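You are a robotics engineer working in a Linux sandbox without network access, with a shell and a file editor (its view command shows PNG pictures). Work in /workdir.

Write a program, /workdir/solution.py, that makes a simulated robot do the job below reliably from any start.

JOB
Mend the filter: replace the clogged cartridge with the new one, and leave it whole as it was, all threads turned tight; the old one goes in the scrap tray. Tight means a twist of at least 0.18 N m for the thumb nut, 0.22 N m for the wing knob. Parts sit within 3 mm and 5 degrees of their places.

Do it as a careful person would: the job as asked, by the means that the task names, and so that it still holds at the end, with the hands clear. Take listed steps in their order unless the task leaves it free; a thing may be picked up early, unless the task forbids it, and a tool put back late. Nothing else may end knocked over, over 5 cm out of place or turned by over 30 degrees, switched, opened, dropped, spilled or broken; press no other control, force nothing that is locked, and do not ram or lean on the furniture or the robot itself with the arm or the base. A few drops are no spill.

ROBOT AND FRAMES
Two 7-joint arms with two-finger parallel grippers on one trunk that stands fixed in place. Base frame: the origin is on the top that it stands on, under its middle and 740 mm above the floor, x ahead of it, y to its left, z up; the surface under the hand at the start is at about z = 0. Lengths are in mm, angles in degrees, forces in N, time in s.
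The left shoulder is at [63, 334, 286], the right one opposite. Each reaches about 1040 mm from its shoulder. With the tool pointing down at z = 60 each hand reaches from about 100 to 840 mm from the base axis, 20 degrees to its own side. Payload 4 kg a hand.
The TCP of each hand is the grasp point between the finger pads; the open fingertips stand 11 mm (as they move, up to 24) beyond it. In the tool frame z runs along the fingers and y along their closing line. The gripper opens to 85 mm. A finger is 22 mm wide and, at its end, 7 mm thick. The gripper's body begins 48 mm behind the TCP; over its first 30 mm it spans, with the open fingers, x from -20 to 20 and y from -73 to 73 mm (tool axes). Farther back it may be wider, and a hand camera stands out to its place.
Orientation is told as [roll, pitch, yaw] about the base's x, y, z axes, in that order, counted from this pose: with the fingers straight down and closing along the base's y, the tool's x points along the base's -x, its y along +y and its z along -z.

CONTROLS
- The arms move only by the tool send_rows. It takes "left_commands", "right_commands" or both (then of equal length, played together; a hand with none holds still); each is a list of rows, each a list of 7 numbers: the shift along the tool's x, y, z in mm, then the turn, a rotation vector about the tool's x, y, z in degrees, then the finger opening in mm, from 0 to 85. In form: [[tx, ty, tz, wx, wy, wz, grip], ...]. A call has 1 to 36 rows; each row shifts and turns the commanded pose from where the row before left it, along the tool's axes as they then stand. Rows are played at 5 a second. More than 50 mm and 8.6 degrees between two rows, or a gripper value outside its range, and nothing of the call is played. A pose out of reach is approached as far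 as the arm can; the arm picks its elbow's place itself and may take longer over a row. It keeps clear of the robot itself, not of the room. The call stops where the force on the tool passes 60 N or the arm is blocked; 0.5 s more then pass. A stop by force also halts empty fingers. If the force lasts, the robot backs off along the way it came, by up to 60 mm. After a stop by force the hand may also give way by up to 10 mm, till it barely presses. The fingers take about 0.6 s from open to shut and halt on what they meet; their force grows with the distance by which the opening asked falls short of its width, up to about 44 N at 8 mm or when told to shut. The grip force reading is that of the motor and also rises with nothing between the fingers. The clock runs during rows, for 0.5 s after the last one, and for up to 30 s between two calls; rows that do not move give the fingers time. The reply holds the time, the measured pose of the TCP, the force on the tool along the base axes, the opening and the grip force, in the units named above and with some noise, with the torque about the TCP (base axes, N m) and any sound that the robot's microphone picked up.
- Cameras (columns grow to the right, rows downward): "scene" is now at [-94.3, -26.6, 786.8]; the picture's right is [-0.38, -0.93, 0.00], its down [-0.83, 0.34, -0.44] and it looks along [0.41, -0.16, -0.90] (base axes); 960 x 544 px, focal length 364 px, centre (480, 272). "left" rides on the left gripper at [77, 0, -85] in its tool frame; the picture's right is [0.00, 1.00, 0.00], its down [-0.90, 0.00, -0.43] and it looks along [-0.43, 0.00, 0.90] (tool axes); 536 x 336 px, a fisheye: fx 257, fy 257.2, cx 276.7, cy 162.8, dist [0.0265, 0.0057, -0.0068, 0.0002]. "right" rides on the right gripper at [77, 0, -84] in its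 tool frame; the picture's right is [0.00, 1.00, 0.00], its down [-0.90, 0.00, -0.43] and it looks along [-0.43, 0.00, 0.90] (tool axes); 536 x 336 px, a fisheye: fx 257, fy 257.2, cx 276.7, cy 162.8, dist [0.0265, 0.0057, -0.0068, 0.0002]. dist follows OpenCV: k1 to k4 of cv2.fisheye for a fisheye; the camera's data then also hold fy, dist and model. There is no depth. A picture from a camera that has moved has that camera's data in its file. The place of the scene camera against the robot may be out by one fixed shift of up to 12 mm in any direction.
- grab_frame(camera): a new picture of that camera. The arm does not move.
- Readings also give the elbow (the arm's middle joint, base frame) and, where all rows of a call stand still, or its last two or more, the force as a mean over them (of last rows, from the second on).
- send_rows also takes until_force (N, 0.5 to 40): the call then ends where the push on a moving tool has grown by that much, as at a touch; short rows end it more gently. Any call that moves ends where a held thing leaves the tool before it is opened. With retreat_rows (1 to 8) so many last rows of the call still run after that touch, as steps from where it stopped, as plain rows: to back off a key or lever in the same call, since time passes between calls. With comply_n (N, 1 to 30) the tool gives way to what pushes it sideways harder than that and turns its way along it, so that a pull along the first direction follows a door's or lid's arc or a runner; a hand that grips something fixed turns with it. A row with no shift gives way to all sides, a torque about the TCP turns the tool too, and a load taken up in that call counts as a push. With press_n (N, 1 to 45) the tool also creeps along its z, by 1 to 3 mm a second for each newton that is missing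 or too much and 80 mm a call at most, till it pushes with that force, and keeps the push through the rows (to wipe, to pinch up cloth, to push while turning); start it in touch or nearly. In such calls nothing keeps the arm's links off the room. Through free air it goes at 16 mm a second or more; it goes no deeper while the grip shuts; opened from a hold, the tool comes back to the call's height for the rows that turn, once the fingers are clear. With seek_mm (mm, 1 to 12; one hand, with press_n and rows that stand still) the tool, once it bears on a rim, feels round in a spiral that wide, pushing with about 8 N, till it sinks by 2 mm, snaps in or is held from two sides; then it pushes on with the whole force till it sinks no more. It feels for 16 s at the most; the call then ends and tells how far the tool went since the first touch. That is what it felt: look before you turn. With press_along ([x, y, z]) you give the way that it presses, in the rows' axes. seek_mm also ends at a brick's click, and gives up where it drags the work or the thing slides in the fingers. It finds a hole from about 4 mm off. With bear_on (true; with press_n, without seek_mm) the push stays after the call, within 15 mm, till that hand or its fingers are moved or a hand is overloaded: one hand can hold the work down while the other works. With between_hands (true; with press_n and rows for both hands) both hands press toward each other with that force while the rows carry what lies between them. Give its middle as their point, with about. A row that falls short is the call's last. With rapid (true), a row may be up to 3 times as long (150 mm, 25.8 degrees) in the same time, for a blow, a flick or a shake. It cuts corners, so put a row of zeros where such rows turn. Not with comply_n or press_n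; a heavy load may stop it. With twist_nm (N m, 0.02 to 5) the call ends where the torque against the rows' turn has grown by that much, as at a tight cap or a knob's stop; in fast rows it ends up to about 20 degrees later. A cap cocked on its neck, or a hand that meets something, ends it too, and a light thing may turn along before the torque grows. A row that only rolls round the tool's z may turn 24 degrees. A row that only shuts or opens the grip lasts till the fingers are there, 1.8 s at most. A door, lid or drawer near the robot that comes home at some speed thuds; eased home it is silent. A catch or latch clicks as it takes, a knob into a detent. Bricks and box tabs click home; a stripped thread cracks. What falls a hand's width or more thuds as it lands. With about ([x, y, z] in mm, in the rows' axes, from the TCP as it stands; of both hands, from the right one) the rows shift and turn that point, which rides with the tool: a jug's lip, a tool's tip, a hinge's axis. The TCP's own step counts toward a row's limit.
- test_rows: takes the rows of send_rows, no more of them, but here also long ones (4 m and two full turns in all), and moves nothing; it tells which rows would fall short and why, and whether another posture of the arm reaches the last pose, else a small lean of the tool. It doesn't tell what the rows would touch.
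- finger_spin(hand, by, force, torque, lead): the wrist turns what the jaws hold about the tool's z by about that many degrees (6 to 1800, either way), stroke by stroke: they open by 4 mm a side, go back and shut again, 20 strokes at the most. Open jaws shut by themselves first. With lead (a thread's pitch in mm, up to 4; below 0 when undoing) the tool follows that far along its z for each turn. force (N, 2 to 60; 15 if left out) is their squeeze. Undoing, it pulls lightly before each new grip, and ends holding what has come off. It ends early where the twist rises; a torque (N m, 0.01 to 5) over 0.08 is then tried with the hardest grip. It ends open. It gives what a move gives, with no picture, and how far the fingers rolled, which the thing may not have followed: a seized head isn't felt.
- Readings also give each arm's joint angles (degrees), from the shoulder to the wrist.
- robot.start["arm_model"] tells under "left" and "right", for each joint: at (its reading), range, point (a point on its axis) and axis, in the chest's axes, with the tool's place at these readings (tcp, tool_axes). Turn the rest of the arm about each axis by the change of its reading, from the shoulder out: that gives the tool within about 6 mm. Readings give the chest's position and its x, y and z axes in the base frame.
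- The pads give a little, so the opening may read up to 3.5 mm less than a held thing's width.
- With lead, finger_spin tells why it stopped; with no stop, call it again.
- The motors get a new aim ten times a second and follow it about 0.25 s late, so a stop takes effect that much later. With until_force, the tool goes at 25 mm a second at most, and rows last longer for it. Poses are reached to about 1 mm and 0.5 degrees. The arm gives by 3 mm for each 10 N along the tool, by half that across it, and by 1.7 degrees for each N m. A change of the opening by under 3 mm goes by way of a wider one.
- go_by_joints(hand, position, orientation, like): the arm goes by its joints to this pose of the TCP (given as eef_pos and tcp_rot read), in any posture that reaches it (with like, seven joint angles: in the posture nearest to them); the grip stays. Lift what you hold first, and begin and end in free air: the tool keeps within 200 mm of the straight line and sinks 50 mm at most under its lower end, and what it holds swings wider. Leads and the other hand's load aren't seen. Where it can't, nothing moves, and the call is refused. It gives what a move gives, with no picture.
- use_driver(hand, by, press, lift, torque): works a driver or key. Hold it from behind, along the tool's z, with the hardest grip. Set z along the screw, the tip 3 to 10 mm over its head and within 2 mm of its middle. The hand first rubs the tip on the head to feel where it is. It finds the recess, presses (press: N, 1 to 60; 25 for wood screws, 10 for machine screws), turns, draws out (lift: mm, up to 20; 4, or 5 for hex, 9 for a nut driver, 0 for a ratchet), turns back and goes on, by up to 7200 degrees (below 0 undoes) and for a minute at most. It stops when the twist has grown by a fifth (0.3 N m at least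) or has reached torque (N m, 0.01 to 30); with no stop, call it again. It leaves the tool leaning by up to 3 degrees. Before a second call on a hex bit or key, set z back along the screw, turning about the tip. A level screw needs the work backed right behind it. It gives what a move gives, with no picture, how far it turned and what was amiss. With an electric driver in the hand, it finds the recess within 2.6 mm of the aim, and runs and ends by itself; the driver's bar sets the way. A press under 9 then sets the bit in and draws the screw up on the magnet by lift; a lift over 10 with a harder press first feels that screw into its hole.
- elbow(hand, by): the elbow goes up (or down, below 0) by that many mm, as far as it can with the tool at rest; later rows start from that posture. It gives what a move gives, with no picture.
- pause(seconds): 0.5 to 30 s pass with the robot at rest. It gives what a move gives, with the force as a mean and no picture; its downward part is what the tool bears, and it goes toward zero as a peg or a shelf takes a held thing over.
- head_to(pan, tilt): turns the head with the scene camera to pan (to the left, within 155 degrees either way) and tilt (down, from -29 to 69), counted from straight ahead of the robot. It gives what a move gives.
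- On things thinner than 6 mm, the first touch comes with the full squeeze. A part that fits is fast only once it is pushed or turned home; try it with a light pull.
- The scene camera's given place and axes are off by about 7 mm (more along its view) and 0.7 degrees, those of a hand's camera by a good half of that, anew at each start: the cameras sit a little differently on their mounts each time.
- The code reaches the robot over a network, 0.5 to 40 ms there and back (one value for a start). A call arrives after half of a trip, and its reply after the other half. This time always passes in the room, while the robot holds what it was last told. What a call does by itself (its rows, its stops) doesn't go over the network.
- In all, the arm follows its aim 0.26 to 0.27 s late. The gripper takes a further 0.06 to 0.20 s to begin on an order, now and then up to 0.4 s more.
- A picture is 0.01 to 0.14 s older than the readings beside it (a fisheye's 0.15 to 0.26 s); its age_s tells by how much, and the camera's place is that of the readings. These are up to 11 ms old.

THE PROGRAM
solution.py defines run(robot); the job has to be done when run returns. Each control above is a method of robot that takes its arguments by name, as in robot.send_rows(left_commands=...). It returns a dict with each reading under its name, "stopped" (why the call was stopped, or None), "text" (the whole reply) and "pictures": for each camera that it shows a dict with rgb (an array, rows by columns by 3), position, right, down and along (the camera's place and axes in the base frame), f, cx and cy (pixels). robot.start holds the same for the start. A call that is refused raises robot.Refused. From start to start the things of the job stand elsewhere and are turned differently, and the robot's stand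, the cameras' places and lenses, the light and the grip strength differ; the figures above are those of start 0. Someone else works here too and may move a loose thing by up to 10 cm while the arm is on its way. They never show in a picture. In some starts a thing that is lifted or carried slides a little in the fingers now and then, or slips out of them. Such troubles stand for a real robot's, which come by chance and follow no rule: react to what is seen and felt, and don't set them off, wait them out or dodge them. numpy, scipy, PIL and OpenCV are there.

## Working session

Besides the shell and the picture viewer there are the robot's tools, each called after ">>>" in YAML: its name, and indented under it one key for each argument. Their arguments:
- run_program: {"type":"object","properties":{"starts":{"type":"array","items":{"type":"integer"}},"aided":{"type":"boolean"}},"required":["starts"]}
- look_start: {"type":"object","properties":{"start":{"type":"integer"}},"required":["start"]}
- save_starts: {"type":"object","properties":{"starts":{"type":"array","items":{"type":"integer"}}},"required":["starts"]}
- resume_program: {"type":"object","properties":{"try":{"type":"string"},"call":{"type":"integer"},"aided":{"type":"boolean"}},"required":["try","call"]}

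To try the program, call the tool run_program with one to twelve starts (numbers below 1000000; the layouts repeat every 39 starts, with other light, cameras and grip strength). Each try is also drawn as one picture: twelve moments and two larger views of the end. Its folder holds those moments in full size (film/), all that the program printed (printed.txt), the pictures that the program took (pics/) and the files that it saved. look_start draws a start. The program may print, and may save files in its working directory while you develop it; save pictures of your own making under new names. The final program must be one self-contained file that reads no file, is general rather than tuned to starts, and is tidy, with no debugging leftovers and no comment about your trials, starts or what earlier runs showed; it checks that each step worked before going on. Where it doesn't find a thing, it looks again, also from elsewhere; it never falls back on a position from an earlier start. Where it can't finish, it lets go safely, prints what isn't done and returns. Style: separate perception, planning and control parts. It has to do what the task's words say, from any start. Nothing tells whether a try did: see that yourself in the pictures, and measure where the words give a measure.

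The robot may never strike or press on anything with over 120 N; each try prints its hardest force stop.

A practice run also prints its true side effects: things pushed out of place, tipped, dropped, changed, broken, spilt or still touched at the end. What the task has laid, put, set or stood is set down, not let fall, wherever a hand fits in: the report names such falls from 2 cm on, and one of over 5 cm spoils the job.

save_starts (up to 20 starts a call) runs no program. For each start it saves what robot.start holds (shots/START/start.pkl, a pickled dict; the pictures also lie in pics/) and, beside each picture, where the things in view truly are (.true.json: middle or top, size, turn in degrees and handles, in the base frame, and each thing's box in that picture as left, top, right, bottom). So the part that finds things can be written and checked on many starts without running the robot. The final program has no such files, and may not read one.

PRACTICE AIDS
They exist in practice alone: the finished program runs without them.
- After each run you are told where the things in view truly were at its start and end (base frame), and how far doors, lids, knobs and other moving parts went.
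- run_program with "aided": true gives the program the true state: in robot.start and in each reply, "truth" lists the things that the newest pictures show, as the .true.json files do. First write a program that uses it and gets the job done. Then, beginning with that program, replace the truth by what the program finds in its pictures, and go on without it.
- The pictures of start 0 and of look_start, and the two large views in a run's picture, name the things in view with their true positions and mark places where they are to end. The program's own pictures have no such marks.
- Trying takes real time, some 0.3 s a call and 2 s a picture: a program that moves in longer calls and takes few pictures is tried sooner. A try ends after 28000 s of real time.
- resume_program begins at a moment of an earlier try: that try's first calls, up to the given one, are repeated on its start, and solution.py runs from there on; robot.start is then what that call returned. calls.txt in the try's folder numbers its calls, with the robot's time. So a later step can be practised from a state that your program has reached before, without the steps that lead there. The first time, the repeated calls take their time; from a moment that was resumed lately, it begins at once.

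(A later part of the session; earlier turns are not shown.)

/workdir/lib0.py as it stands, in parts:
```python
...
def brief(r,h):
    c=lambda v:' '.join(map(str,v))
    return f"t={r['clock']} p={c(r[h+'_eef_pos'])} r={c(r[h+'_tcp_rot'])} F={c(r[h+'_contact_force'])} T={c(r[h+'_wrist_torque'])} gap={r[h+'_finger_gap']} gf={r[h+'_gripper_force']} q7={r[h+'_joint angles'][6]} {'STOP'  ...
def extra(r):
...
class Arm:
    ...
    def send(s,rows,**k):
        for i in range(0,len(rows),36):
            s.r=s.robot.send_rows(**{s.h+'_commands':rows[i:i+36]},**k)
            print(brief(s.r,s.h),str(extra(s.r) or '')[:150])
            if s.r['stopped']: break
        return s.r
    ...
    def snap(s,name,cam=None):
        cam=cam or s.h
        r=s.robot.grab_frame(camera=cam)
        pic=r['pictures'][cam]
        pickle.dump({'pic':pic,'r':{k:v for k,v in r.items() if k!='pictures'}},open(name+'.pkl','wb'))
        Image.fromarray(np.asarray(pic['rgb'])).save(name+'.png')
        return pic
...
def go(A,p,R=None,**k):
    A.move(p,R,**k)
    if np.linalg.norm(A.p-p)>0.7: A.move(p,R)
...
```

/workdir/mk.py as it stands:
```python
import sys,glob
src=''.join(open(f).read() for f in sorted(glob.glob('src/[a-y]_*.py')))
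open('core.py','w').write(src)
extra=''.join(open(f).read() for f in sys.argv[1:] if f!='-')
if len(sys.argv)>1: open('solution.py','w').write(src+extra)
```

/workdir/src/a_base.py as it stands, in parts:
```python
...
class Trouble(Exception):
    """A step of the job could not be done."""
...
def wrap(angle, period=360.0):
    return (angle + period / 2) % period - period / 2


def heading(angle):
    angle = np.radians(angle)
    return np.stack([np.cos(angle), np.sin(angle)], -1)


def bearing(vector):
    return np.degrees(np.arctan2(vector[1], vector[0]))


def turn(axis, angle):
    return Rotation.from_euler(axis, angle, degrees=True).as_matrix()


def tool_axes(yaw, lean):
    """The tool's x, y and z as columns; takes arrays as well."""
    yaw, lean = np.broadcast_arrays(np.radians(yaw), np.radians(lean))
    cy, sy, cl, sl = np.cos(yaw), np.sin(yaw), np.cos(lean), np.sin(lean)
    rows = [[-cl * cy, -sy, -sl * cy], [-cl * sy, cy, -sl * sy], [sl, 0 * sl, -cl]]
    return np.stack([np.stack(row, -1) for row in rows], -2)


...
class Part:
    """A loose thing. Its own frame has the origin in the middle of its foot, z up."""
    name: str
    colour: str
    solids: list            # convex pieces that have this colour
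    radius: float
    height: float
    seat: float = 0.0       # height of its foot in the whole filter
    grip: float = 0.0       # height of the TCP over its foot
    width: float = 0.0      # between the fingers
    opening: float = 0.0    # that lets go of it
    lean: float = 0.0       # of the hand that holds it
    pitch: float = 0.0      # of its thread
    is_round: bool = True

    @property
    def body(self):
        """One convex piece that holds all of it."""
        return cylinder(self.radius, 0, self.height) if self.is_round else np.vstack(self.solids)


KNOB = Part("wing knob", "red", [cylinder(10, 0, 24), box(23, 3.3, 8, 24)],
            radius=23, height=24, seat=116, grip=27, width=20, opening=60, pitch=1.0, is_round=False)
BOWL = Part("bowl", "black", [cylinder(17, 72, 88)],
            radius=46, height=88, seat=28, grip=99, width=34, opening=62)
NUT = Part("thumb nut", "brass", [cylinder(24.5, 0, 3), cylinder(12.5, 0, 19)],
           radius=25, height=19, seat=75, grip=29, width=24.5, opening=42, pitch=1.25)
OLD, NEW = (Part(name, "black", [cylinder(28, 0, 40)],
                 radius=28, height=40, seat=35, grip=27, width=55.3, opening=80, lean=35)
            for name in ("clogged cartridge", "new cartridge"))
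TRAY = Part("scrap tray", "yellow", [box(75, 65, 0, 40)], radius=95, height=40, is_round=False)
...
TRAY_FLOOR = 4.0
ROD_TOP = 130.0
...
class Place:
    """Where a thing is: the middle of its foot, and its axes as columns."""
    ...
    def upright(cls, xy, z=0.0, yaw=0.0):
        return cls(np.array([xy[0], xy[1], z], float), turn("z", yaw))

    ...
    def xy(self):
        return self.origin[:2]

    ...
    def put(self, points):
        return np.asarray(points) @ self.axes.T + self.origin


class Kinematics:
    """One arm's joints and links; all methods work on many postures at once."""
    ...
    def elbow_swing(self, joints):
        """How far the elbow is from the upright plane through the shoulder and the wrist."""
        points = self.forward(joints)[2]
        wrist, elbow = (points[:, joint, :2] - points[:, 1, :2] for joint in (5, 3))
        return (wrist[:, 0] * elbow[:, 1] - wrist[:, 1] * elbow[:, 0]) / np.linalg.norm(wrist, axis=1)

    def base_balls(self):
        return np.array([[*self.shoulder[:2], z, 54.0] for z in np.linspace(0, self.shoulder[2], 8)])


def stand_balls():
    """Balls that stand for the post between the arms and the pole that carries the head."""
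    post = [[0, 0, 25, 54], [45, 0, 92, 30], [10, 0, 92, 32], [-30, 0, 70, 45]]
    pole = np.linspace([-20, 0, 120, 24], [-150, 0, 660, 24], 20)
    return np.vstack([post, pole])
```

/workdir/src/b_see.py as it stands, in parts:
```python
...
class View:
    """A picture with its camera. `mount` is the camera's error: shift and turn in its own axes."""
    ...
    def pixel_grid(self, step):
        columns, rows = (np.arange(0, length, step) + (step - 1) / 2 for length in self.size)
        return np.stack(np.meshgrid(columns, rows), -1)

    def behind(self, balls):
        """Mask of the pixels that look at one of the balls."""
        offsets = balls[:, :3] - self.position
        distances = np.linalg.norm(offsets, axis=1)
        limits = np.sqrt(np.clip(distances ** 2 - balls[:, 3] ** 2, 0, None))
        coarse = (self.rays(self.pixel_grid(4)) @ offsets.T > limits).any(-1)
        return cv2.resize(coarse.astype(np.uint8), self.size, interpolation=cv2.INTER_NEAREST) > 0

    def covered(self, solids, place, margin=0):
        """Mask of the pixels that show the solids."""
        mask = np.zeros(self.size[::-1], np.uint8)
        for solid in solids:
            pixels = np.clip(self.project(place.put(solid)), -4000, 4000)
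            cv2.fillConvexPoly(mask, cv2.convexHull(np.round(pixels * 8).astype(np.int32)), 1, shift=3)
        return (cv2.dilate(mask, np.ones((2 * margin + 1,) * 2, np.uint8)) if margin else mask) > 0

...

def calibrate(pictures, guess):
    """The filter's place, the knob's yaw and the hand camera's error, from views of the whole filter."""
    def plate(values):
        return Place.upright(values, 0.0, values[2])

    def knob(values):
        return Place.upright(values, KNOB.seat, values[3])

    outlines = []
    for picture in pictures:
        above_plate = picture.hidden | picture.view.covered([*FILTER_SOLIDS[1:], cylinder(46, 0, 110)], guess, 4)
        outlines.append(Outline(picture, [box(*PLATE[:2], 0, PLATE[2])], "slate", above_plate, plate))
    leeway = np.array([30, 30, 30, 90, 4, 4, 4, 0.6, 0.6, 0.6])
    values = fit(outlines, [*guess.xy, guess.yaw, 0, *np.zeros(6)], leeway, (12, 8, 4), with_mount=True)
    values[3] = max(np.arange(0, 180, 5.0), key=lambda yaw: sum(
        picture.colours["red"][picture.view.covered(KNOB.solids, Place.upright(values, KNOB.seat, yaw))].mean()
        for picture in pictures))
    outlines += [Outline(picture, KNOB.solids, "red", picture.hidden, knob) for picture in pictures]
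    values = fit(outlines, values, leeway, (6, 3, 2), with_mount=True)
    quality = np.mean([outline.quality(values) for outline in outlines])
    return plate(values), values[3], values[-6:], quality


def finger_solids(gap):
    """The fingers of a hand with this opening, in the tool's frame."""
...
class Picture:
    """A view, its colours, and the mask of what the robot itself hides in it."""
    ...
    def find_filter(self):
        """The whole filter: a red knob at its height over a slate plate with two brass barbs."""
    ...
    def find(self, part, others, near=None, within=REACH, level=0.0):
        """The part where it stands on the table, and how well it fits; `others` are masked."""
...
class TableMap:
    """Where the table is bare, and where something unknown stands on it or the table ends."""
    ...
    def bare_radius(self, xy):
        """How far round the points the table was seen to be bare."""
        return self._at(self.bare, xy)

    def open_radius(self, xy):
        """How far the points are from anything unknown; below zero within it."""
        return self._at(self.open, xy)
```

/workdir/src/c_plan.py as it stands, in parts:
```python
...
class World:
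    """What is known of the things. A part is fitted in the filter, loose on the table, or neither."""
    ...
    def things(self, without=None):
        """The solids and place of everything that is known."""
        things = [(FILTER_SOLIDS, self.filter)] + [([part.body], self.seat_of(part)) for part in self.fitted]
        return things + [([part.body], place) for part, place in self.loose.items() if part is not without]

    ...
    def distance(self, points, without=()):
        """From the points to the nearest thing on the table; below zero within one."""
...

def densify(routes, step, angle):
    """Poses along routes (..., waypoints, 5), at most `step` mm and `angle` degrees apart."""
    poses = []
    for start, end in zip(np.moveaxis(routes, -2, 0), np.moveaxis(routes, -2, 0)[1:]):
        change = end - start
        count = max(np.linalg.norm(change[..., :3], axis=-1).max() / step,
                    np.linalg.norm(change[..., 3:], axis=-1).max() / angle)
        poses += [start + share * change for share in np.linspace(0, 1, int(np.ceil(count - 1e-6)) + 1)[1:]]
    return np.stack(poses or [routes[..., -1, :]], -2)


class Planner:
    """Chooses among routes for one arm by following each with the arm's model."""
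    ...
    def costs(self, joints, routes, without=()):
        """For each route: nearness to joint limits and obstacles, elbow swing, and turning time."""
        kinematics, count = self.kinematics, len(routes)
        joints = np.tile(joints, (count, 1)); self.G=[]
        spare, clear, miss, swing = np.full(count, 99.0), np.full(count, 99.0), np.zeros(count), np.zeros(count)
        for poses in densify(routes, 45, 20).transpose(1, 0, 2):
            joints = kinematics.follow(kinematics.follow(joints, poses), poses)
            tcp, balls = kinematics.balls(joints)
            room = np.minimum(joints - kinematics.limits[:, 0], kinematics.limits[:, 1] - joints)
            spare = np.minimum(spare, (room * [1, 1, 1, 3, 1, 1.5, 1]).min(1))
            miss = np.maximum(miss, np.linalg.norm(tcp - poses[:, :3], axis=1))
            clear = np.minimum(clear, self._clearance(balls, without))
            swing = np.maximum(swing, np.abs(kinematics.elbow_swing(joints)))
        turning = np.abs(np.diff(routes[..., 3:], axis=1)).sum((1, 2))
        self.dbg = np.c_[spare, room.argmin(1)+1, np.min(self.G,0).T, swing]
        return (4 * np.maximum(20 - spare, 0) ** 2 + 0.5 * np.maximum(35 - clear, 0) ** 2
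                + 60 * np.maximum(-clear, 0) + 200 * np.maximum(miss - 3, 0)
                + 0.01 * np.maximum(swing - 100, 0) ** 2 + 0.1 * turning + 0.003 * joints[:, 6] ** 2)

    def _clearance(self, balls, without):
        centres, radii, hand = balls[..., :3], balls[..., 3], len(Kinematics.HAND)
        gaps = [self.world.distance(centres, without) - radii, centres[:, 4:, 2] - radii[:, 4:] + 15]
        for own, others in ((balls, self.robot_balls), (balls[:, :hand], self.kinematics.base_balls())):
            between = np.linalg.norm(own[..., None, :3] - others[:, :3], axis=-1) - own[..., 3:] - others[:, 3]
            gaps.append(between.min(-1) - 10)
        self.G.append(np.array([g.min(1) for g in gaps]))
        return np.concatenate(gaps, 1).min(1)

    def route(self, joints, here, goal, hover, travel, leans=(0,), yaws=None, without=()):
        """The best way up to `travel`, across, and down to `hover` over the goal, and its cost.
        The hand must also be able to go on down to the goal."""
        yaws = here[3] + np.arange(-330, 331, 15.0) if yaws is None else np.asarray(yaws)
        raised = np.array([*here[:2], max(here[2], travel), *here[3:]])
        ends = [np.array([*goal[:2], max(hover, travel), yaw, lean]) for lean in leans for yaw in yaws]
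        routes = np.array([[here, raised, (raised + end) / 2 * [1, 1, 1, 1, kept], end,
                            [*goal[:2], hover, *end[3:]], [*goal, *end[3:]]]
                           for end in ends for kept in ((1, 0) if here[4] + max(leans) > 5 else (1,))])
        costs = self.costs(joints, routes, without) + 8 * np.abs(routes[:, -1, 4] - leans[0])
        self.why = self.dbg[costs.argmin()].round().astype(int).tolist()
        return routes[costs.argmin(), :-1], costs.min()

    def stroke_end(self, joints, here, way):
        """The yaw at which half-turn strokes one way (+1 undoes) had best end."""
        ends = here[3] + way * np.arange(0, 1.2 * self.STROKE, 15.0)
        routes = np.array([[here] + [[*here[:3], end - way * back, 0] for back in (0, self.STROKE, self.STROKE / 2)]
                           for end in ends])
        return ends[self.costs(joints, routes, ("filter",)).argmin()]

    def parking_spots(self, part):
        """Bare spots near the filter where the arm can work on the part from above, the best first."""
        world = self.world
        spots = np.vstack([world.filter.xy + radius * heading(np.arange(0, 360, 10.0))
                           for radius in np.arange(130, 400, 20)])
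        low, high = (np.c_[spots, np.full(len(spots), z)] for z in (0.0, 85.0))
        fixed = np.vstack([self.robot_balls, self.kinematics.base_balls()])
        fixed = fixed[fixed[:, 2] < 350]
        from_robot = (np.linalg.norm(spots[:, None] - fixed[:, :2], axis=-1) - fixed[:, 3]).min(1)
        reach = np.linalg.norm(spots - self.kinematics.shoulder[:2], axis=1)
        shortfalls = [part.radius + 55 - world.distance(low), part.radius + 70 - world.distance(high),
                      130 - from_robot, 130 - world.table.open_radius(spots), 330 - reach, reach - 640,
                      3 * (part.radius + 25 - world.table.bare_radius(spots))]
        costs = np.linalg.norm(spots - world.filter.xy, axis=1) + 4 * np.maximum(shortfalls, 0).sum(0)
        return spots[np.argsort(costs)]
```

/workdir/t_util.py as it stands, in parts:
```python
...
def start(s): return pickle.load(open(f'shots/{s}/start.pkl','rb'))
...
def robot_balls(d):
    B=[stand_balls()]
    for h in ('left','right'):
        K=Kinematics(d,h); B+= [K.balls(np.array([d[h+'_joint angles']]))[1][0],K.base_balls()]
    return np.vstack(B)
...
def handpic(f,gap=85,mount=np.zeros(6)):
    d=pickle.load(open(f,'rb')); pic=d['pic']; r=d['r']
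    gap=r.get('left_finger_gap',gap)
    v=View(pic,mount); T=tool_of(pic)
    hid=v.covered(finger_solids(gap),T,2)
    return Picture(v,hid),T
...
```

```bash
cd /workdir && python3 - <<'E'
s=open('src/c_plan.py').read()
s=s.replace("        self.G.append(np.array([g.min(1) for g in gaps]))\n","").replace("; self.G=[]\n","\n").replace("        self.dbg = np.c_[spare, room.argmin(1)+1, np.min(self.G,0).T, swing]\n","").replace("        self.why = self.dbg[costs.argmin()].round().astype(int).tolist()\n","")
s=s.replace('''            spare = np.minimum(spare, (room * [1, 1, 1, 3, 1, 1.5, 1]).min(1))
''','''            bent_wrist = joints[:, 5] * np.sign(kinematics.zero[5]) + 5
            spare = np.minimum.reduce([spare, bent_wrist, (room * [1, 1, 1, 3, 1, 1.5, 1]).min(1)])
''')
s=s.replace('''+ 0.1 * turning + 0.003 * joints[:, 6] ** 2)
''','''+ 0.1 * turning
                + joints ** 2 @ [0.001, 0, 0.001, 0, 0.005, 0, 0.003])

    def joints_after(self, joints, route):
        joints = joints[None]
        for pose in densify(route, 20, 8):
            joints = self.kinematics.follow(self.kinematics.follow(joints, pose[None]), pose[None])
        return joints[0]
''')
a=s.index("    def parking_spots(")
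s=s[:a]+'''    def parking_spots(self, part):
        """Bare spots near the filter where the arm can work on the part from above, the best first."""
        world = self.world
        spots = np.vstack([world.filter.xy + radius * heading(np.arange(0, 360, 10.0))
                           for radius in np.arange(130, 460, 20)])
        low, high = (np.c_[spots, np.full(len(spots), z)] for z in (0.0, 85.0))
        fixed = np.vstack([self.robot_balls, self.kinematics.base_balls()])
        fixed = fixed[fixed[:, 2] < 350]
        from_robot = (np.linalg.norm(spots[:, None] - fixed[:, :2], axis=-1) - fixed[:, 3]).min(1)
        reach = np.linalg.norm(spots - self.kinematics.shoulder[:2], axis=1)
        shortfalls = [part.radius + 55 - world.distance(low), part.radius + 70 - world.distance(high),
                      130 - from_robot, 130 - world.table.open_radius(spots), 330 - reach, reach - 640,
                      100 - spots[:, 0], 3 * (part.radius + 25 - world.table.bare_radius(spots))]
        costs = np.linalg.norm(spots - world.filter.xy, axis=1) + 4 * np.maximum(shortfalls, 0).sum(0)
        return spots[np.argsort(costs)]

    def parking(self, joints, here, part, travel):
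        """The best of the parking spots that the arm gets to with ease."""
        tried = []
        for spot in self.parking_spots(part):
            if all(np.linalg.norm(spot - other) > 60 for _, other in tried):
                tried.append((self.route(joints, here, [*spot, part.grip], part.grip + 20, travel)[1], spot))
                if tried[-1][0] < 150 or len(tried) == 6:
                    break
        return min(tried, key=lambda pair: pair[0])[1]

    def job_cost(self, joints, here):
        """How hard it is for this arm to reach the filter, the tray and the new cartridge."""
        axis = self.world.filter.xy
        route, total = self.route(joints, here, [*axis, NUT.seat + NUT.grip], 200, 300, without=("filter",))
        joints, here = self.joints_after(joints, route), route[-1]
        total *= 4
        total += self.route(joints, here, [*axis, OLD.seat + OLD.grip], 190, 190, (OLD.lean,), without=("filter",))[1]
        for part, place in self.world.loose.items():
            leans = TRAY_LEANS if part is TRAY else (part.lean,)
            total += self.route(joints, here, [*place.xy, NEW.grip], 120, 190, leans, without=(part,))[1]
        return total
'''
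s=s.replace("def densify(","TRAY_LEANS = (OLD.lean, OLD.lean + 10, OLD.lean + 20)   # leaning farther reaches farther\n\n\ndef densify(")
open('src/c_plan.py','w').write(s)
s=open('src/a_base.py').read()
s=s.replace("    is_round: bool = True\n","    travel: float = 0.0     # along its thread, from seated to free\n    twist: float = 0.0      # N m at which the wrist stops tightening it\n    is_round: bool = True\n")
s=s.replace("opening=60, pitch=1.0, is_round=False)","opening=60,\n            pitch=1.0, travel=6.2, twist=0.6, is_round=False)").replace("opening=42, pitch=1.25)","opening=42,\n           pitch=1.25, travel=7.8, twist=0.4)")
open('src/a_base.py','w').write(s)
E
cat > src/d_control.py <<'E'


# ======================================================================================
# Control
# ======================================================================================

class Lost(Trouble):
    """The held part is no longer between the fingers."""


class Link:
    """The robot, and the newest of each of its readings."""

    def __init__(self, robot):
        self.robot, self.reading = robot, dict(robot.start)

    def call(self, control, **arguments):
        reply = getattr(self.robot, control)(**arguments)
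        self.reading.update(reply)
        return reply


class Hand:
    """Moves one arm and its fingers."""

    STEP, TURN, ROLL, ROWS = 40.0, 7.5, 22.5, 36

    def __init__(self, link, side):
        self.link, self.side = link, side
        self.kinematics = Kinematics(link.reading, side)
        self.opening = 85.0
        self.holding = None
        self.hang = 0.0     # how far the held part's foot is under the TCP

    def _read(self, name):
        return np.array(self.link.reading[f"{self.side}_{name}"], float)

    position = property(lambda self: self._read("eef_pos"))
    force = property(lambda self: self._read("contact_force"))
    joints = property(lambda self: self._read("joint angles"))
    gap = property(lambda self: float(self._read("finger_gap")))
    axes = property(lambda self: turn("xyz", self._read("tcp_rot")) @ tool_axes(0, 0))

    @property
    def pose(self):
        axes = self.axes
        return np.r_[self.position, bearing(axes[:, 1]) - 90, np.degrees(np.arctan2(axes[2, 0], -axes[2, 2]))]

    def balls(self):
        return np.vstack([self.kinematics.balls(self.joints[None])[1][0], self.kinematics.base_balls()])

    def still(self, count=1):
        return [[0.0] * 6 + [self.opening]] * count

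    def rows_through(self, poses):
        position, axes, rows = self.position, self.axes, []
        for pose in poses:
            aim = tool_axes(pose[3], pose[4])
            spin = Rotation.from_matrix(axes.T @ aim).as_rotvec(degrees=True)
            rows.append([*map(float, (pose[:3] - position) @ axes), *map(float, spin), self.opening])
            position, axes = pose[:3], aim
        return rows

    def roll_rows(self, yaw_by, rise=0.0, rate=ROLL):
        count = int(np.ceil(abs(yaw_by) / rate - 0.02))
        return [[0.0, 0.0, float(-rise / count), 0.0, 0.0, float(-yaw_by / count), self.opening] for _ in range(count)]

    def grip_rows(self, opening):
        self.opening = float(opening)
        return self.still()

    def send(self, rows, **limits):
        """Plays the rows; tells whether something stopped them."""
        stopped = self.link.call("send_rows", **{f"{self.side}_commands": rows}, **limits)["stopped"]
        if self.holding and ("left the tool" in (stopped or "") or self.gap < self.holding.width - 8):
            part, self.holding = self.holding, None
            raise Lost(f"the {part.name} slipped from the fingers")
        return bool(stopped)

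    def path(self, waypoints, step, angle=TURN):
        """Poses from here through the waypoints."""
        here = self.pose
        here[3] = waypoints[0][3] + wrap(here[3] - waypoints[0][3])
        return densify(np.array([here, *waypoints]), step, angle)

    def follow(self, waypoints, step=STEP):
        """Goes through free air, and slows down at the end."""
        poses = self.path(waypoints, step)
        if len(poses) > 1:
            poses = np.vstack([poses[:-1], poses[-1] + np.outer([0.4, 0.12, 0], poses[-2] - poses[-1])])
        for first in range(0, len(poses), self.ROWS):
            if self.send(self.rows_through(poses[first:first + self.ROWS])):
                raise Trouble(f"the {self.side} arm was stopped on its way")
        if np.linalg.norm(self.position - poses[-1, :3]) > 12:
            raise Trouble(f"the {self.side} arm fell short of its aim")

    def settle(self, pose, within=0.5):
        """Takes up what the last move left over."""
        for _ in range(3):
            if np.linalg.norm(self.position - pose[:3]) < within and np.abs(wrap(self.pose - pose)[3:]).max() < 0.6:
                return
            self.send(self.rows_through(self.path([pose], 10)) + self.still())

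    def feel(self, pose, force):
        """Goes slowly to the pose; tells whether it met something on the way."""
        poses = self.path([pose], 4)
        return any(self.send(self.rows_through(poses[first:first + self.ROWS]), until_force=force)
                   for first in range(0, len(poses), self.ROWS))

    def seek_down(self, width):
        """Feels round for the hole under the held part, and pushes it in."""
        self.send(self.still(4), press_n=8, seek_mm=width, press_along=[float(value) for value in -self.axes[2]])

    def grip(self, opening):
        self.holding = None
        self.send(self.grip_rows(opening))

    def raise_elbow(self):
        if abs(self.kinematics.elbow_swing(self.joints[None])[0]) > 80 and abs(self.joints[6]) < 130:
            self.link.call("elbow", hand=self.side, by=400)


class Eyes:
    """Takes pictures, with the cameras' errors taken out and the robot masked."""

    def __init__(self, link, hands):
        self.link, self.hands = link, hands
        self.mount = np.zeros(6)
        self.scene_shift = np.zeros(3)

    def _grab(self, camera):
        return self.link.call("grab_frame", camera=camera)["pictures"][camera]

    def scene(self):
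        view = View(self._grab("scene"))
        view.position += self.scene_shift
        balls = np.vstack([stand_balls(), *(hand.balls() for hand in self.hands)])
        return Picture(view, view.behind(balls + [0, 0, 0, 8]))

    def from_hand(self, hand):
        view = View(self._grab(hand.side), self.mount)
        others = [other.balls() for other in self.hands if other is not hand]
        hidden = view.behind(np.vstack([stand_balls(), hand.kinematics.base_balls(), *others]))
        hidden |= view.covered(finger_solids(hand.gap), Place(hand.position, hand.axes), 2)
        return Picture(view, hidden | view.beyond_lens())


def raised(pose, z):
    return np.r_[pose[:2], z, pose[3:]]


class Job:
    """Takes the filter apart, swaps the cartridge and builds it up again."""

    REST = (380.0, 320.0, 450.0)
    TRAVEL = 190.0
    ATTEMPTS = 6

    def __init__(self, robot):
        self.link = Link(robot)
        self.hands = [Hand(self.link, side) for side in ("left", "right")]
        self.eyes = Eyes(self.link, self.hands)
        self.world = World()
        self.hand = self.planner = None
        self.knob_yaw = 0.0

    def steps(self):
        return [("find the filter", self.survey),
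                ("take off the wing knob", lambda: self.remove(KNOB, self.park)),
                ("take off the bowl", lambda: self.remove(BOWL, self.park)),
                ("take off the thumb nut", lambda: self.remove(NUT, self.park)),
                ("put the clogged cartridge in the scrap tray", lambda: self.remove(OLD, self.scrap)),
                ("fit the new cartridge", lambda: self.deliver(NEW, self.put_on)),
                ("turn the thumb nut tight", lambda: self.deliver(NUT, self.put_on)),
                ("fit the bowl", lambda: self.deliver(BOWL, self.put_on)),
                ("turn the wing knob tight", lambda: self.deliver(KNOB, self.put_on)),
                ("draw back", self.draw_back)]

    # ---- getting about ----

    def planner_for(self, hand):
        others = [other.balls() for other in self.hands if other is not hand]
        return Planner(hand.kinematics, self.world, np.vstack([stand_balls(), *others]))

    def travel_height(self):
        return max(self.TRAVEL, ROD_TOP + 20 + self.hand.hang) if self.hand.holding else self.TRAVEL

    def go_over(self, goal, hover, **choices):
        """Brings the hand to `hover` over the goal, and gives that pose."""
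        hand = self.hand
        hand.raise_elbow()
        route, cost = self.planner.route(hand.joints, hand.pose, goal, hover, self.travel_height(), **choices)
        print(f"  route to {np.round(goal)} yaw {wrap(route[-1, 3]):.0f} lean {route[-1, 4]:.0f} cost {cost:.0f}")
        if cost > 4 * Planner.UNFIT:
            raise Trouble("there is no safe way for the arm")
        hand.follow(route)
        return route[-1]

    def rise(self, z, step=Hand.STEP):
        if self.hand.position[2] < z:
            self.hand.follow([raised(self.hand.pose, z)], step)

    def rest_both(self):
        paths = []
        for hand in self.hands:
            goal = np.array(self.REST) * [1, np.sign(hand.kinematics.shoulder[1]), 1]
            planner = Planner(hand.kinematics, self.world, stand_balls())
            paths.append(hand.path(planner.route(hand.joints, hand.pose, goal, goal[2], 340)[0], Hand.STEP))
        for first in range(0, max(map(len, paths)), Hand.ROWS):
            indices = np.arange(first, min(first + Hand.ROWS, max(map(len, paths))))
            rows = {f"{hand.side}_commands": hand.rows_through(path[np.minimum(indices, len(path) - 1)])
                    for hand, path in zip(self.hands, paths)}
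            if self.link.call("send_rows", **rows)["stopped"]:
                raise Trouble("the arms were stopped on their way up")

    def draw_back(self):
        hand = self.hand
        self.rise(self.TRAVEL + 40)
        goal = np.array(self.REST) * [1, np.sign(hand.kinematics.shoulder[1]), 1]
        hand.follow(self.planner.route(hand.joints, hand.pose, goal, goal[2], 340)[0])

    # ---- finding things ----

    def survey(self):
        world = self.world
        self.rest_both()
        for pan in (0, 45, -45, 90, -90):
            self.link.call("head_to", pan=pan, tilt=60)
            scene = self.eyes.scene()
            world.filter = scene.find_filter()
            if world.filter:
                break
        else:
            raise Trouble("the filter is nowhere in sight")
        self.map_table(scene)
        self.hand = min(self.hands, key=lambda hand: self.planner_for(hand).job_cost(hand.joints, hand.pose))
        self.planner = self.planner_for(self.hand)
        seen_at = world.filter.origin
        self.calibrate()
        self.eyes.scene_shift = world.filter.origin - seen_at
        scene.view.position += self.eyes.scene_shift
        self.map_table(scene)

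    def map_table(self, scene):
        world = self.world
        world.loose = {}
        for part in (TRAY, NEW):
            place, score = scene.find(part, world.things(), world.filter.xy, 520)
            print(f"  scene: {part.name} {place and place.xy.round()} {score:.2f}")
            if score > 0.5:
                world.loose[part] = place
        world.table = TableMap(scene, world.things(), world.filter.xy)

    def calibrate(self):
        """Looks at the filter from several sides, which gives its axis and the hand camera's error."""
        hand, world = self.hand, self.world
        pose = self.go_over([*world.filter.xy, 200], 270, without=("filter",))
        hand.settle(pose, 1.5)
        pictures = [self.eyes.from_hand(hand)]
        world.filter = pictures[0].find_filter() or world.filter
        hand.follow([[*world.filter.xy, 195, pose[3], 0]])
        end = self.planner.stroke_end(hand.joints, hand.pose, 1)
        for yaw_by in (end - hand.pose[3], -180, 90):
            hand.send(hand.roll_rows(yaw_by) + hand.still(2))
            pictures.append(self.eyes.from_hand(hand))
        hand.settle(self.go_over([*world.filter.xy, 190], 190, leans=(OLD.lean,), without=("filter",)), 1.5)
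        pictures.append(self.eyes.from_hand(hand))
        world.filter, self.knob_yaw, self.eyes.mount, quality = calibrate(pictures, world.filter)
        print(f"  filter {world.filter.xy.round(2)} knob {self.knob_yaw:.1f} mount {self.eyes.mount.round(2)} {quality:.2f}")
        if quality < 0.4:
            raise Trouble("the filter could not be made out from close by")

    def look(self, part, near=None, within=150.0):
        """Looks for a loose part with the hand's camera, and notes its place."""
        picture = self.eyes.from_hand(self.hand)
        if self.hand.holding:
            picture.hidden |= picture.view.covered([self.hand.holding.body], self.held_place(), 4)
        place, score = picture.find(part, self.world.things(part), near, within)
        print(f"  hand: {part.name} {place and place.xy.round(1)} {place and round(place.yaw)} {score:.2f}")
        if score < 0.55:
            return None
        self.world.loose[part] = place
        return place

    def held_place(self):
        pose = self.hand.pose
        return Place.upright(pose, pose[2] - self.hand.hang, pose[3])

    def search(self, part):
        """Looks over the table for a part that is not where it was thought to be."""
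        world = self.world
        centre = world.loose[part].xy if part in world.loose else world.filter.xy
        for spot in [centre, *(centre + 130 * heading(np.arange(0, 360, 90.0)))]:
            self.hand.settle(self.go_over([*spot, 260], 260, leans=(20, 35, 50)), 2)
            if self.look(part, centre, 500):
                return
        raise Trouble(f"the {part.name} is nowhere in sight")

    # ---- handling parts ----

    def grip_yaws(self, part, yaw):
        """The yaws at which the hand can take the part; None where any will do."""
        if part.is_round:
            return None
        period = 90.0 if part is TRAY else 180.0
        here = self.hand.pose[3]
        return here + wrap(yaw - here, period) + np.arange(-360, 361, period)

    def grasp(self, part, pose, foot):
        """Goes down round the part and shuts the fingers; tells whether they hold it."""
        hand = self.hand
        if hand.feel(pose, 10):
            return False
        hand.settle(pose)
        hand.grip(0)
        if abs(hand.gap - part.width) > 4:
            hand.grip(part.opening)
            return False
        hand.holding, hand.hang = part, hand.position[2] - foot
        return True

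    def fetch(self, part):
        """Picks a loose part up from the table."""
        hand, world = self.hand, self.world
        for _ in range(self.ATTEMPTS):
            if part not in world.loose:
                self.search(part)
            thought = world.loose[part]
            hand.opening = max(part.opening, 66.0)
            pose = self.go_over([*thought.xy, part.grip], max(125, part.grip + 60), leans=(part.lean,),
                                yaws=self.grip_yaws(part, thought.yaw), without=(part,))
            hand.settle(pose, 2)
            place = self.look(part, thought.xy)
            if place is None:
                self.search(part)
            elif np.linalg.norm(place.xy - thought.xy) < 25 and self.take(part, place):
                del world.loose[part]
                self.rise(part.grip + 40, 15)
                self.eyes.from_hand(hand)
                return
        raise Trouble(f"the {part.name} could not be picked up")

    def take(self, part, place):
        """From over a loose part: goes nearer, looks once more, and grasps it."""
        hand, top = self.hand, self.hand.position[2]

        def aim(place, z):
            yaw = hand.pose[3]
            return np.array([*place.xy, z, yaw if part.is_round else yaw + wrap(place.yaw - yaw, 180), part.lean])

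        near = aim(place, part.height + 28)
        hand.follow([raised(near, top), near])
        hand.settle(near, 1.0)
        place = self.look(part, place.xy, 12)
        if place:
            hand.opening = part.opening
            hand.settle(aim(place, near[2]))
            if self.grasp(part, aim(place, part.grip), 0.0):
                return True
        self.rise(top)
        return False

    def set_down(self, pose, level):
        """Lowers the held part till it bears on the level, and lets go."""
        hand, part = self.hand, self.hand.holding
        above = raised(pose, level + hand.hang + 16)
        hand.follow([above], 25)
        hand.settle(above, 1.5)
        self.eyes.from_hand(hand)
        hand.feel(raised(pose, level + hand.hang - 8), 4)
        hand.grip(min(part.opening, part.width + 12))
        self.rise(level + part.height + 45, 25)

    def park(self, part):
        hand = self.hand
        spot = self.planner.parking(hand.joints, hand.pose, part, self.travel_height())
        pose = self.go_over([*spot, part.grip], hand.hang + 50, leans=(part.lean,))
        self.set_down(pose, 0.0)
        self.world.loose[part] = Place.upright(spot, 0.0, pose[3])
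        self.look(part, spot, 60)

    def scrap(self, part):
        world = self.world
        for _ in range(self.ATTEMPTS):
            if TRAY not in world.loose:
                self.search(TRAY)
            thought = world.loose[TRAY]
            pose = self.go_over([*thought.xy, TRAY_FLOOR + part.grip], 150, leans=TRAY_LEANS,
                                yaws=self.grip_yaws(TRAY, thought.yaw), without=(TRAY,))
            self.hand.settle(pose, 2)
            place = self.look(TRAY, thought.xy)
            if place is None:
                self.search(TRAY)
            elif np.linalg.norm(place.xy - thought.xy) < 25:
                pose = np.r_[place.xy, pose[2], pose[3] + wrap(place.yaw - pose[3], 90), pose[4]]
                self.hand.follow([pose])
                self.set_down(pose, TRAY_FLOOR)
                self.rise(150)
                self.eyes.from_hand(self.hand)
                return
        raise Trouble("the scrap tray could not be reached")

    def take_off(self, part):
        """Takes a part out of the filter and lifts it clear of the rod."""
        hand, world = self.hand, self.world
        hand.opening = part.opening
        pose = self.go_over([*world.filter.xy, part.seat + part.grip], 180, leans=(part.lean,),
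                            yaws=self.grip_yaws(part, self.knob_yaw), without=("filter",))
        hand.settle(pose, 1.0)
        self.eyes.from_hand(hand)
        near = raised(pose, part.seat + part.height + 26)
        hand.follow([near], 25)
        hand.settle(near)
        if not self.grasp(part, raised(pose, part.seat + part.grip), part.seat):
            raise Trouble(f"the {part.name} could not be gripped")
        self.eyes.from_hand(hand)
        if part.pitch:
            self.unscrew(part)
        world.fitted.remove(part)
        pose = np.r_[world.filter.xy, hand.pose[2:]]
        if hand.feel(raised(pose, pose[2] + 30), 15):
            raise Trouble(f"the {part.name} does not come off")
        hand.follow([raised(pose, ROD_TOP + 20 + hand.hang)], 12)
        self.eyes.from_hand(hand)

    def put_on(self, part):
        """Brings the held part over the rod and down to its place."""
        hand, world = self.hand, self.world
        pose = self.go_over([*world.filter.xy, part.seat + part.grip], ROD_TOP + 20 + hand.hang,
                            leans=(part.lean,), without=("filter",))
        hand.settle(pose, 1.0)
        self.eyes.from_hand(hand)
        rest = part.seat + part.travel + hand.hang
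        near = raised(pose, rest + {NEW: 16, BOWL: 36}.get(part, ROD_TOP + 5 - part.seat - part.travel))
        hand.follow([near], 15)
        hand.settle(near)
        self.eyes.from_hand(hand)
        hand.feel(raised(pose, rest - 5), 5)
        print(f"  {part.name} stops {hand.position[2] - rest:.1f} over its place")
        if hand.position[2] > rest + 2.5:
            hand.seek_down(6)
            print(f"  {part.name} stops {hand.position[2] - rest:.1f} over its place")
            if hand.position[2] > rest + 2.5:
                raise Trouble(f"the {part.name} does not go down")
        if part.pitch:
            self.screw_on(part)
        hand.grip(part.opening)
        world.fitted.add(part)
        self.rise(180, 25)
        self.eyes.from_hand(hand)

    def remove(self, part, put):
        self.take_off(part)
        self.deliver(part, put)

    def deliver(self, part, put):
        """Does `put` with the part, and picks it up first whenever it is not in the hand."""
        for _ in range(self.ATTEMPTS):
            try:
                if self.hand.holding is not part:
                    self.fetch(part)
                return put(part)
            except Lost as loss:
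                print(" ", loss)
                self.world.loose.pop(part, None)
                self.hand.grip(part.opening)
                self.rise(self.TRAVEL)
                self.eyes.from_hand(self.hand)
        raise Trouble(f"the {part.name} keeps slipping")

    # ---- threads ----

    def regrip_rows(self, part, z, end, way):
        """Rows that let go, centre on the rod, go back half a turn if need be, and grip again;
        and how far the stroke then has to go."""
        hand = self.hand
        hand.holding = None
        yaw = hand.pose[3]
        to_go = wrap(way * (end - yaw) - 90) + 90
        back = Planner.STROKE if to_go < 70 else 0.0
        rows = hand.grip_rows(part.opening) + hand.rows_through([np.array([*self.world.filter.xy, z, yaw, 0.0])])
        rows += hand.roll_rows(-way * back) + hand.still() + hand.grip_rows(0)
        return rows, to_go + back

    def check_grip(self, part):
        if abs(self.hand.gap - part.width) > 5:
            raise Trouble(f"the fingers do not hold the {part.name}")

    def unscrew(self, part):
        """Half turns with a light pull, till the part follows the pull."""
        hand = self.hand
        end = self.planner.stroke_end(hand.joints, hand.pose, 1)
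        hand.holding, rows, to_go, risen = None, [], max(end - hand.pose[3], 20.0), 0.0
        while risen < part.travel + 3 * part.pitch:
            lead = part.pitch * to_go / 360
            hand.send(rows + hand.roll_rows(to_go, lead + 2.2 * min(to_go / 180, 1)) + hand.still(3))
            self.check_grip(part)
            risen += lead
            print(f"  risen {risen:.2f} z {hand.position[2]:.1f} F {hand.force} gap {hand.gap}")
            if risen > 0.5 * part.travel and hand.force[2] > -3:
                low = hand.position[2]
                if not hand.feel(raised(hand.pose, low + 7), 7):
                    hand.holding, hand.hang = part, part.grip + min(risen - part.travel, 0.0)
                    return
            rows, to_go = self.regrip_rows(part, part.seat + part.grip + min(risen, part.travel), end, 1)
        raise Trouble(f"the {part.name} does not come off its thread")

    def screw_on(self, part):
        """Half turns down the thread till the twist rises, then slowly on to the full twist."""
        hand = self.hand
        end = self.planner.stroke_end(hand.joints, hand.pose, -1)
        hand.holding, to_go, sunk = None, max(hand.pose[3] - end, 20.0), 0.0
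        while sunk < part.travel + 4 * part.pitch:
            yaw = hand.pose[3]
            near_seat = sunk > part.travel - 0.8 * part.pitch
            rows = hand.roll_rows(-to_go, -part.pitch * to_go / 360 - 0.8, 12 if near_seat else Hand.ROLL)
            met = hand.send(rows, twist_nm=0.2)
            self.check_grip(part)
            sunk += part.pitch * (wrap(yaw - hand.pose[3] - 120) + 120) / 360
            print(f"  sunk {sunk:.2f} z {hand.position[2]:.1f} F {hand.force} gap {hand.gap} {met}")
            rows, to_go = self.regrip_rows(part, part.seat + part.grip + max(part.travel - sunk, 0.0), end, -1)
            hand.send(rows)
            if met and sunk > part.travel - 1.2 * part.pitch:
                yaw = hand.pose[3]
                tight = hand.send(hand.roll_rows(-min(to_go, 100), 0, 3), twist_nm=part.twist)
                print(f"  tight {tight} after {wrap(yaw - hand.pose[3]):.0f} gap {hand.gap}", hand._read("wrist_torque"))
                if tight:
                    return
                rows, to_go = self.regrip_rows(part, part.seat + part.grip, end, -1)
                hand.send(rows)
        raise Trouble(f"the {part.name} does not turn tight")


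def run(robot):
    job = Job(robot)
    steps = job.steps()
    for index, (name, step) in enumerate(steps):
        print(f"{name} ({job.link.reading['clock']:.0f} s)")
        try:
            step()
        except (Trouble, robot.Refused) as trouble:
            print(f"Stopped: {trouble}. Not done: {'; '.join(name for name, _ in steps[index:])}.")
            return
E
python3 - <<'E'
s=open('/workdir/src/b_see.py').read()
s=s.replace('''    def covered(self, solids, place, margin=0):''','''    def beyond_lens(self):
        """Mask of the black corners of a fisheye's picture."""
        return np.linalg.norm(self.pixel_grid(1) - self.centre, axis=-1) > 1.03 * self.focal[0]

    def covered(self, solids, place, margin=0):''')
open('/workdir/src/b_see.py','w').write(s)
E
cat > dev.py <<'E'


# ---------------- development hooks (not part of the final program) ----------------
import pickle as _pk, time as _time, sys as _sys
_call = Link.call
_state = {'last': {}, 'n': 0, 'rel': None, 'job': None, 'log': []}
_NAMES = {'bowl': 'filter bowl'}
def _dev_call(self, control, **arguments):
    reply = _call(self, control, **arguments)
    _state['n'] += 1
    job = _state['job']
    T = {t['name']: t for t in reply.get('truth', []) if 'centre' in t}
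    held = job.hand.holding if job and job.hand else None
    if reply.get('stopped') and 'until_force' not in arguments and 'twist_nm' not in arguments or reply.get('heard') or 'out of reach' in reply.get('text', '') and control != 'elbow':
        print(f"    [call {_state['n']} {control}] stopped={reply.get('stopped')} heard={reply.get('heard')}", [l[:200] for l in reply['text'].split('\n') if 'out of reach' in l])
    for name, t in T.items():
        old = _state['last'].get(name)
        if held and name == _NAMES.get(held.name, held.name):
            h = job.hand
            rel = (np.array(t['centre']) - h.position) @ turn('z', h.pose[3])
            rel = np.r_[rel, t['tilt']]
            if _state['rel'] is None or _state['rel'][0] != name or np.abs(rel - _state['rel'][1]).max() > 1.6:
                print(f"    [call {_state['n']} t={self.reading['clock']}] in hand {name}: {rel.round(1)} tcp z {h.position[2]} gap {h.gap}")
                _state['rel'] = (name, rel)
        elif old and (np.linalg.norm(np.subtract(t['centre'], old['centre'])) > 3 or abs(t['tilt'] - old['tilt']) > 3):
            print(f"    [call {_state['n']} t={self.reading['clock']}] MOVED {name}: {old['centre']} -> {t['centre']} tilt {t['tilt']} yaw {t['yaw']}", job.hand.position if job.hand else '')
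        _state['last'][name] = t
    if control == 'grab_frame':
        f = _sys._getframe(3)
        _state['log'].append(dict(n=_state['n'], camera=arguments['camera'], pic=reply['pictures'][arguments['camera']],
            reading={k: v for k, v in self.reading.items() if k not in ('pictures', 'text', 'truth')}, truth=dict(_state['last']),
            held=held and held.name, hang=job.hand and job.hand.hang, mount=job.eyes.mount.copy(), where=f.f_code.co_name + '/' + f.f_back.f_code.co_name,
            part=getattr(f.f_locals.get('part'), 'name', None), side=job.hand and job.hand.side))
    return reply
Link.call = _dev_call
_init = Job.__init__
def _dev_init(self, robot):
    _init(self, robot); _state['job'] = self
    _state['last'].update({t['name']: t for t in robot.start.get('truth', []) if 'centre' in t})
Job.__init__ = _dev_init
_run = run
def run(robot):
    t = _time.time()
    try:
        _run(robot)
    finally:
        _pk.dump(_state['log'], open('log.pkl', 'wb'))
        print('real time', round(_time.time() - t), 'calls', _state['n'])
E
python3 mk.py dev.py && python3 -c "import core" && python3 - <<'E'
import sys; sys.path.insert(0,'/workdir')
from t_util import *
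P,T=handpic('runs/004_start0/a0.pkl'); v=P.view
r=np.linalg.norm(v.pixel_grid(1)-v.centre,axis=-1); print([ (int(x),int(v.rgb[(r>x)&(r<x+2)].max())) for x in range(260,310,5)])
E
```

```text
[(260, 244), (265, 246), (270, 246), (275, 246), (280, 248), (285, 247), (290, 247), (295, 219), (300, 2), (305, 3)]
```

```bash
cd /workdir && sed -i 's/> 1.03 \* self.focal\[0\]/> 1.1 * self.focal[0]/' src/b_see.py && python3 mk.py dev.py
```

```text
(no output)
```

>>> run_program:
  starts: [0]
  aided: true

```text
start 0: the program ran to its end; ended at 88 s after 33 calls; force stops 0; side effects: filter knob is still touched; picture: runs/023_start0/film.png
truly, at the start (base frame, mm): new cartridge middle [389.0, -147.0, 20.0], turned -105.0 degrees; filter bowl middle [215.0, 0.0, 72.0], turned -90.0 degrees; thumb nut middle [215.0, 0.0, 84.0], turned -90.0 degrees; wing knob middle [215.0, 0.0, 128.0], turned -90.0 degrees; clogged cartridge middle [215.0, 0.0, 55.0], turned -90.0 degrees; scrap tray top [270.0, -320.0, 4.0], turned -90.0 degrees; leaflet middle [579.0, -115.0, 133.0], turned -89.0 degrees; scrap tray middle [270.0, -320.0, 20.0], turned -90.0 degrees
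truly, at the end (base frame, mm): new cartridge middle [389.0, -147.0, 20.0], turned -105.0 degrees; filter bowl middle [215.0, 0.0, 72.0], turned -90.0 degrees; thumb nut middle [215.0, 0.0, 84.0], turned -90.0 degrees; wing knob middle [215.0, 0.0, 131.0], turned 180.0 degrees; clogged cartridge middle [215.0, 0.0, 55.0], turned -90.0 degrees; scrap tray top [270.0, -320.0, 4.0], turned -90.0 degrees; scrap tray middle [270.0, -320.0, 20.0], turned -90.0 degrees; leaflet middle [579.0, -115.0, 133.0], turned -89.0 degrees
find the filter (0 s)
  scene: scrap tray [ 270. -310.] 0.77
  scene: new cartridge [ 387. -136.] 0.92
  route to [209.  10. 200.] yaw 135 lean 0 cost 8
  route to [222.  -1. 190.] yaw 76 lean 35 cost 57
  filter [214.71   1.29] knob 89.9 mount [ 1.58  1.28 -1.25  0.37  0.11  0.04] 0.75
  scene: scrap tray [ 276. -319.] 0.77
  scene: new cartridge [ 392. -145.] 0.92
take off the wing knob (30 s)
  route to [215.   1. 143.] yaw 90 lean 0 cost 9
    [call 27 t=45.6] in hand wing knob: [ -1.8   0.1 -15.    0. ] tcp z 143.0 gap 20.0
  risen 0.25 z 143.0 F [-1.8 -1.8 -2.5] gap 20.0
  risen 0.75 z 144.9 F [-3.5 -6.7 -4.9] gap 20.0
  risen 1.25 z 146.4 F [ -4.6 -10.5  -7.5] gap 20.0
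  risen 1.75 z 147.0 F [ -9.7 -12.4  -0.7] gap 20.0
  risen 2.25 z 147.0 F [-20.  -15.7  -7.6] gap 18.8
Stopped: the fingers do not hold the wing knob. Not done: take off the wing knob; take off the bowl; take off the thumb nut; put the clogged cartridge in the scrap tray; fit the new cartridge; turn the thumb nut tight; fit the bowl; turn the wing knob tight; draw back.
real time 116 calls 33
```

```bash
cd /workdir; cut -c1-200 runs/023_start0/printed.txt
```

```text
find the filter (0 s)
  scene: scrap tray [ 270. -310.] 0.77
  scene: new cartridge [ 387. -136.] 0.92
  route to [209.  10. 200.] yaw 135 lean 0 cost 8
  route to [222.  -1. 190.] yaw 76 lean 35 cost 57
  filter [214.71   1.29] knob 89.9 mount [ 1.58  1.28 -1.25  0.37  0.11  0.04] 0.75
  scene: scrap tray [ 276. -319.] 0.77
  scene: new cartridge [ 392. -145.] 0.92
take off the wing knob (30 s)
  route to [215.   1. 143.] yaw 90 lean 0 cost 9
    [call 27 t=45.6] in hand wing knob: [ -1.8   0.1 -15.    0. ] tcp z 143.0 gap 20.0
  risen 0.25 z 143.0 F [-1.8 -1.8 -2.5] gap 20.0
  risen 0.75 z 144.9 F [-3.5 -6.7 -4.9] gap 20.0
  risen 1.25 z 146.4 F [ -4.6 -10.5  -7.5] gap 20.0
  risen 1.75 z 147.0 F [ -9.7 -12.4  -0.7] gap 20.0
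  risen 2.25 z 147.0 F [-20.  -15.7  -7.6] gap 18.8
Stopped: the fingers do not hold the wing knob. Not done: take off the wing knob; take off the bowl; take off the thumb nut; put the clogged cartridge in the scrap tray; fit the new cartridge; turn th
real time 116 calls 33
```

```bash
cd /workdir && cat > exp.py <<'E'
def run(robot):
    A=Arm(robot,'left'); A.grip=0
    z=[0,0,0,0,0,0,0]
    print('still'); A.send([z]*3)
    print('y+2'); A.send([[0,2,0,0,0,0,0]]+[z]*3)
    print('still'); A.send([z]*3); A.send([z]*3)
    print('y+1'); A.send([[0,1,0,0,0,0,0]]+[z]*3)
    print('y+.01'); A.send([[0,.01,0,0,0,0,0]]+[z]*3)
    print('y-3'); A.send([[0,-3,0,0,0,0,0]]+[z]*3)
    print('z-3'); A.send([[0,0,-3,0,0,0,0]]+[z]*3)
    print('still'); A.send([z]*3); A.send([z]*3)
    print('open'); A.send([[0,0,0,0,0,0,60]]); A.send([[0,0,0,0,0,0,60]]*3)
    z=[0,0,0,0,0,0,60]
    for i in range(4): A.send([[0.4,0,0,0,0,0,60]]+[z])
    for i in range(4): A.send([[0,0.4,0,0,0,0,60]]+[z])
    for i in range(4): A.send([[0,0,-0.4,0,0,0,60]]+[z])
    for i in range(2):
        A.send([[0,0,0,0,0,-22.5,60]]*8); A.send([z]); A.send([[0,0,0,0,0,22.5,60]]*8); A.send([z])
E
cat lib0.py exp.py > solution.py; sed -n 20,34p runs/023_start0/calls.txt
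```

```text
20 38.7 s send_rows
21 39.7 s send_rows
22 41.4 s send_rows
23 42.4 s send_rows
24 43.3 s send_rows
25 44.2 s send_rows
26 45.6 s send_rows
27 45.6 s grab_frame
28 48.1 s send_rows
29 55.6 s send_rows
30 64.0 s send_rows
31 71.8 s send_rows
32 79.7 s send_rows
33 87.7 s send_rows
```

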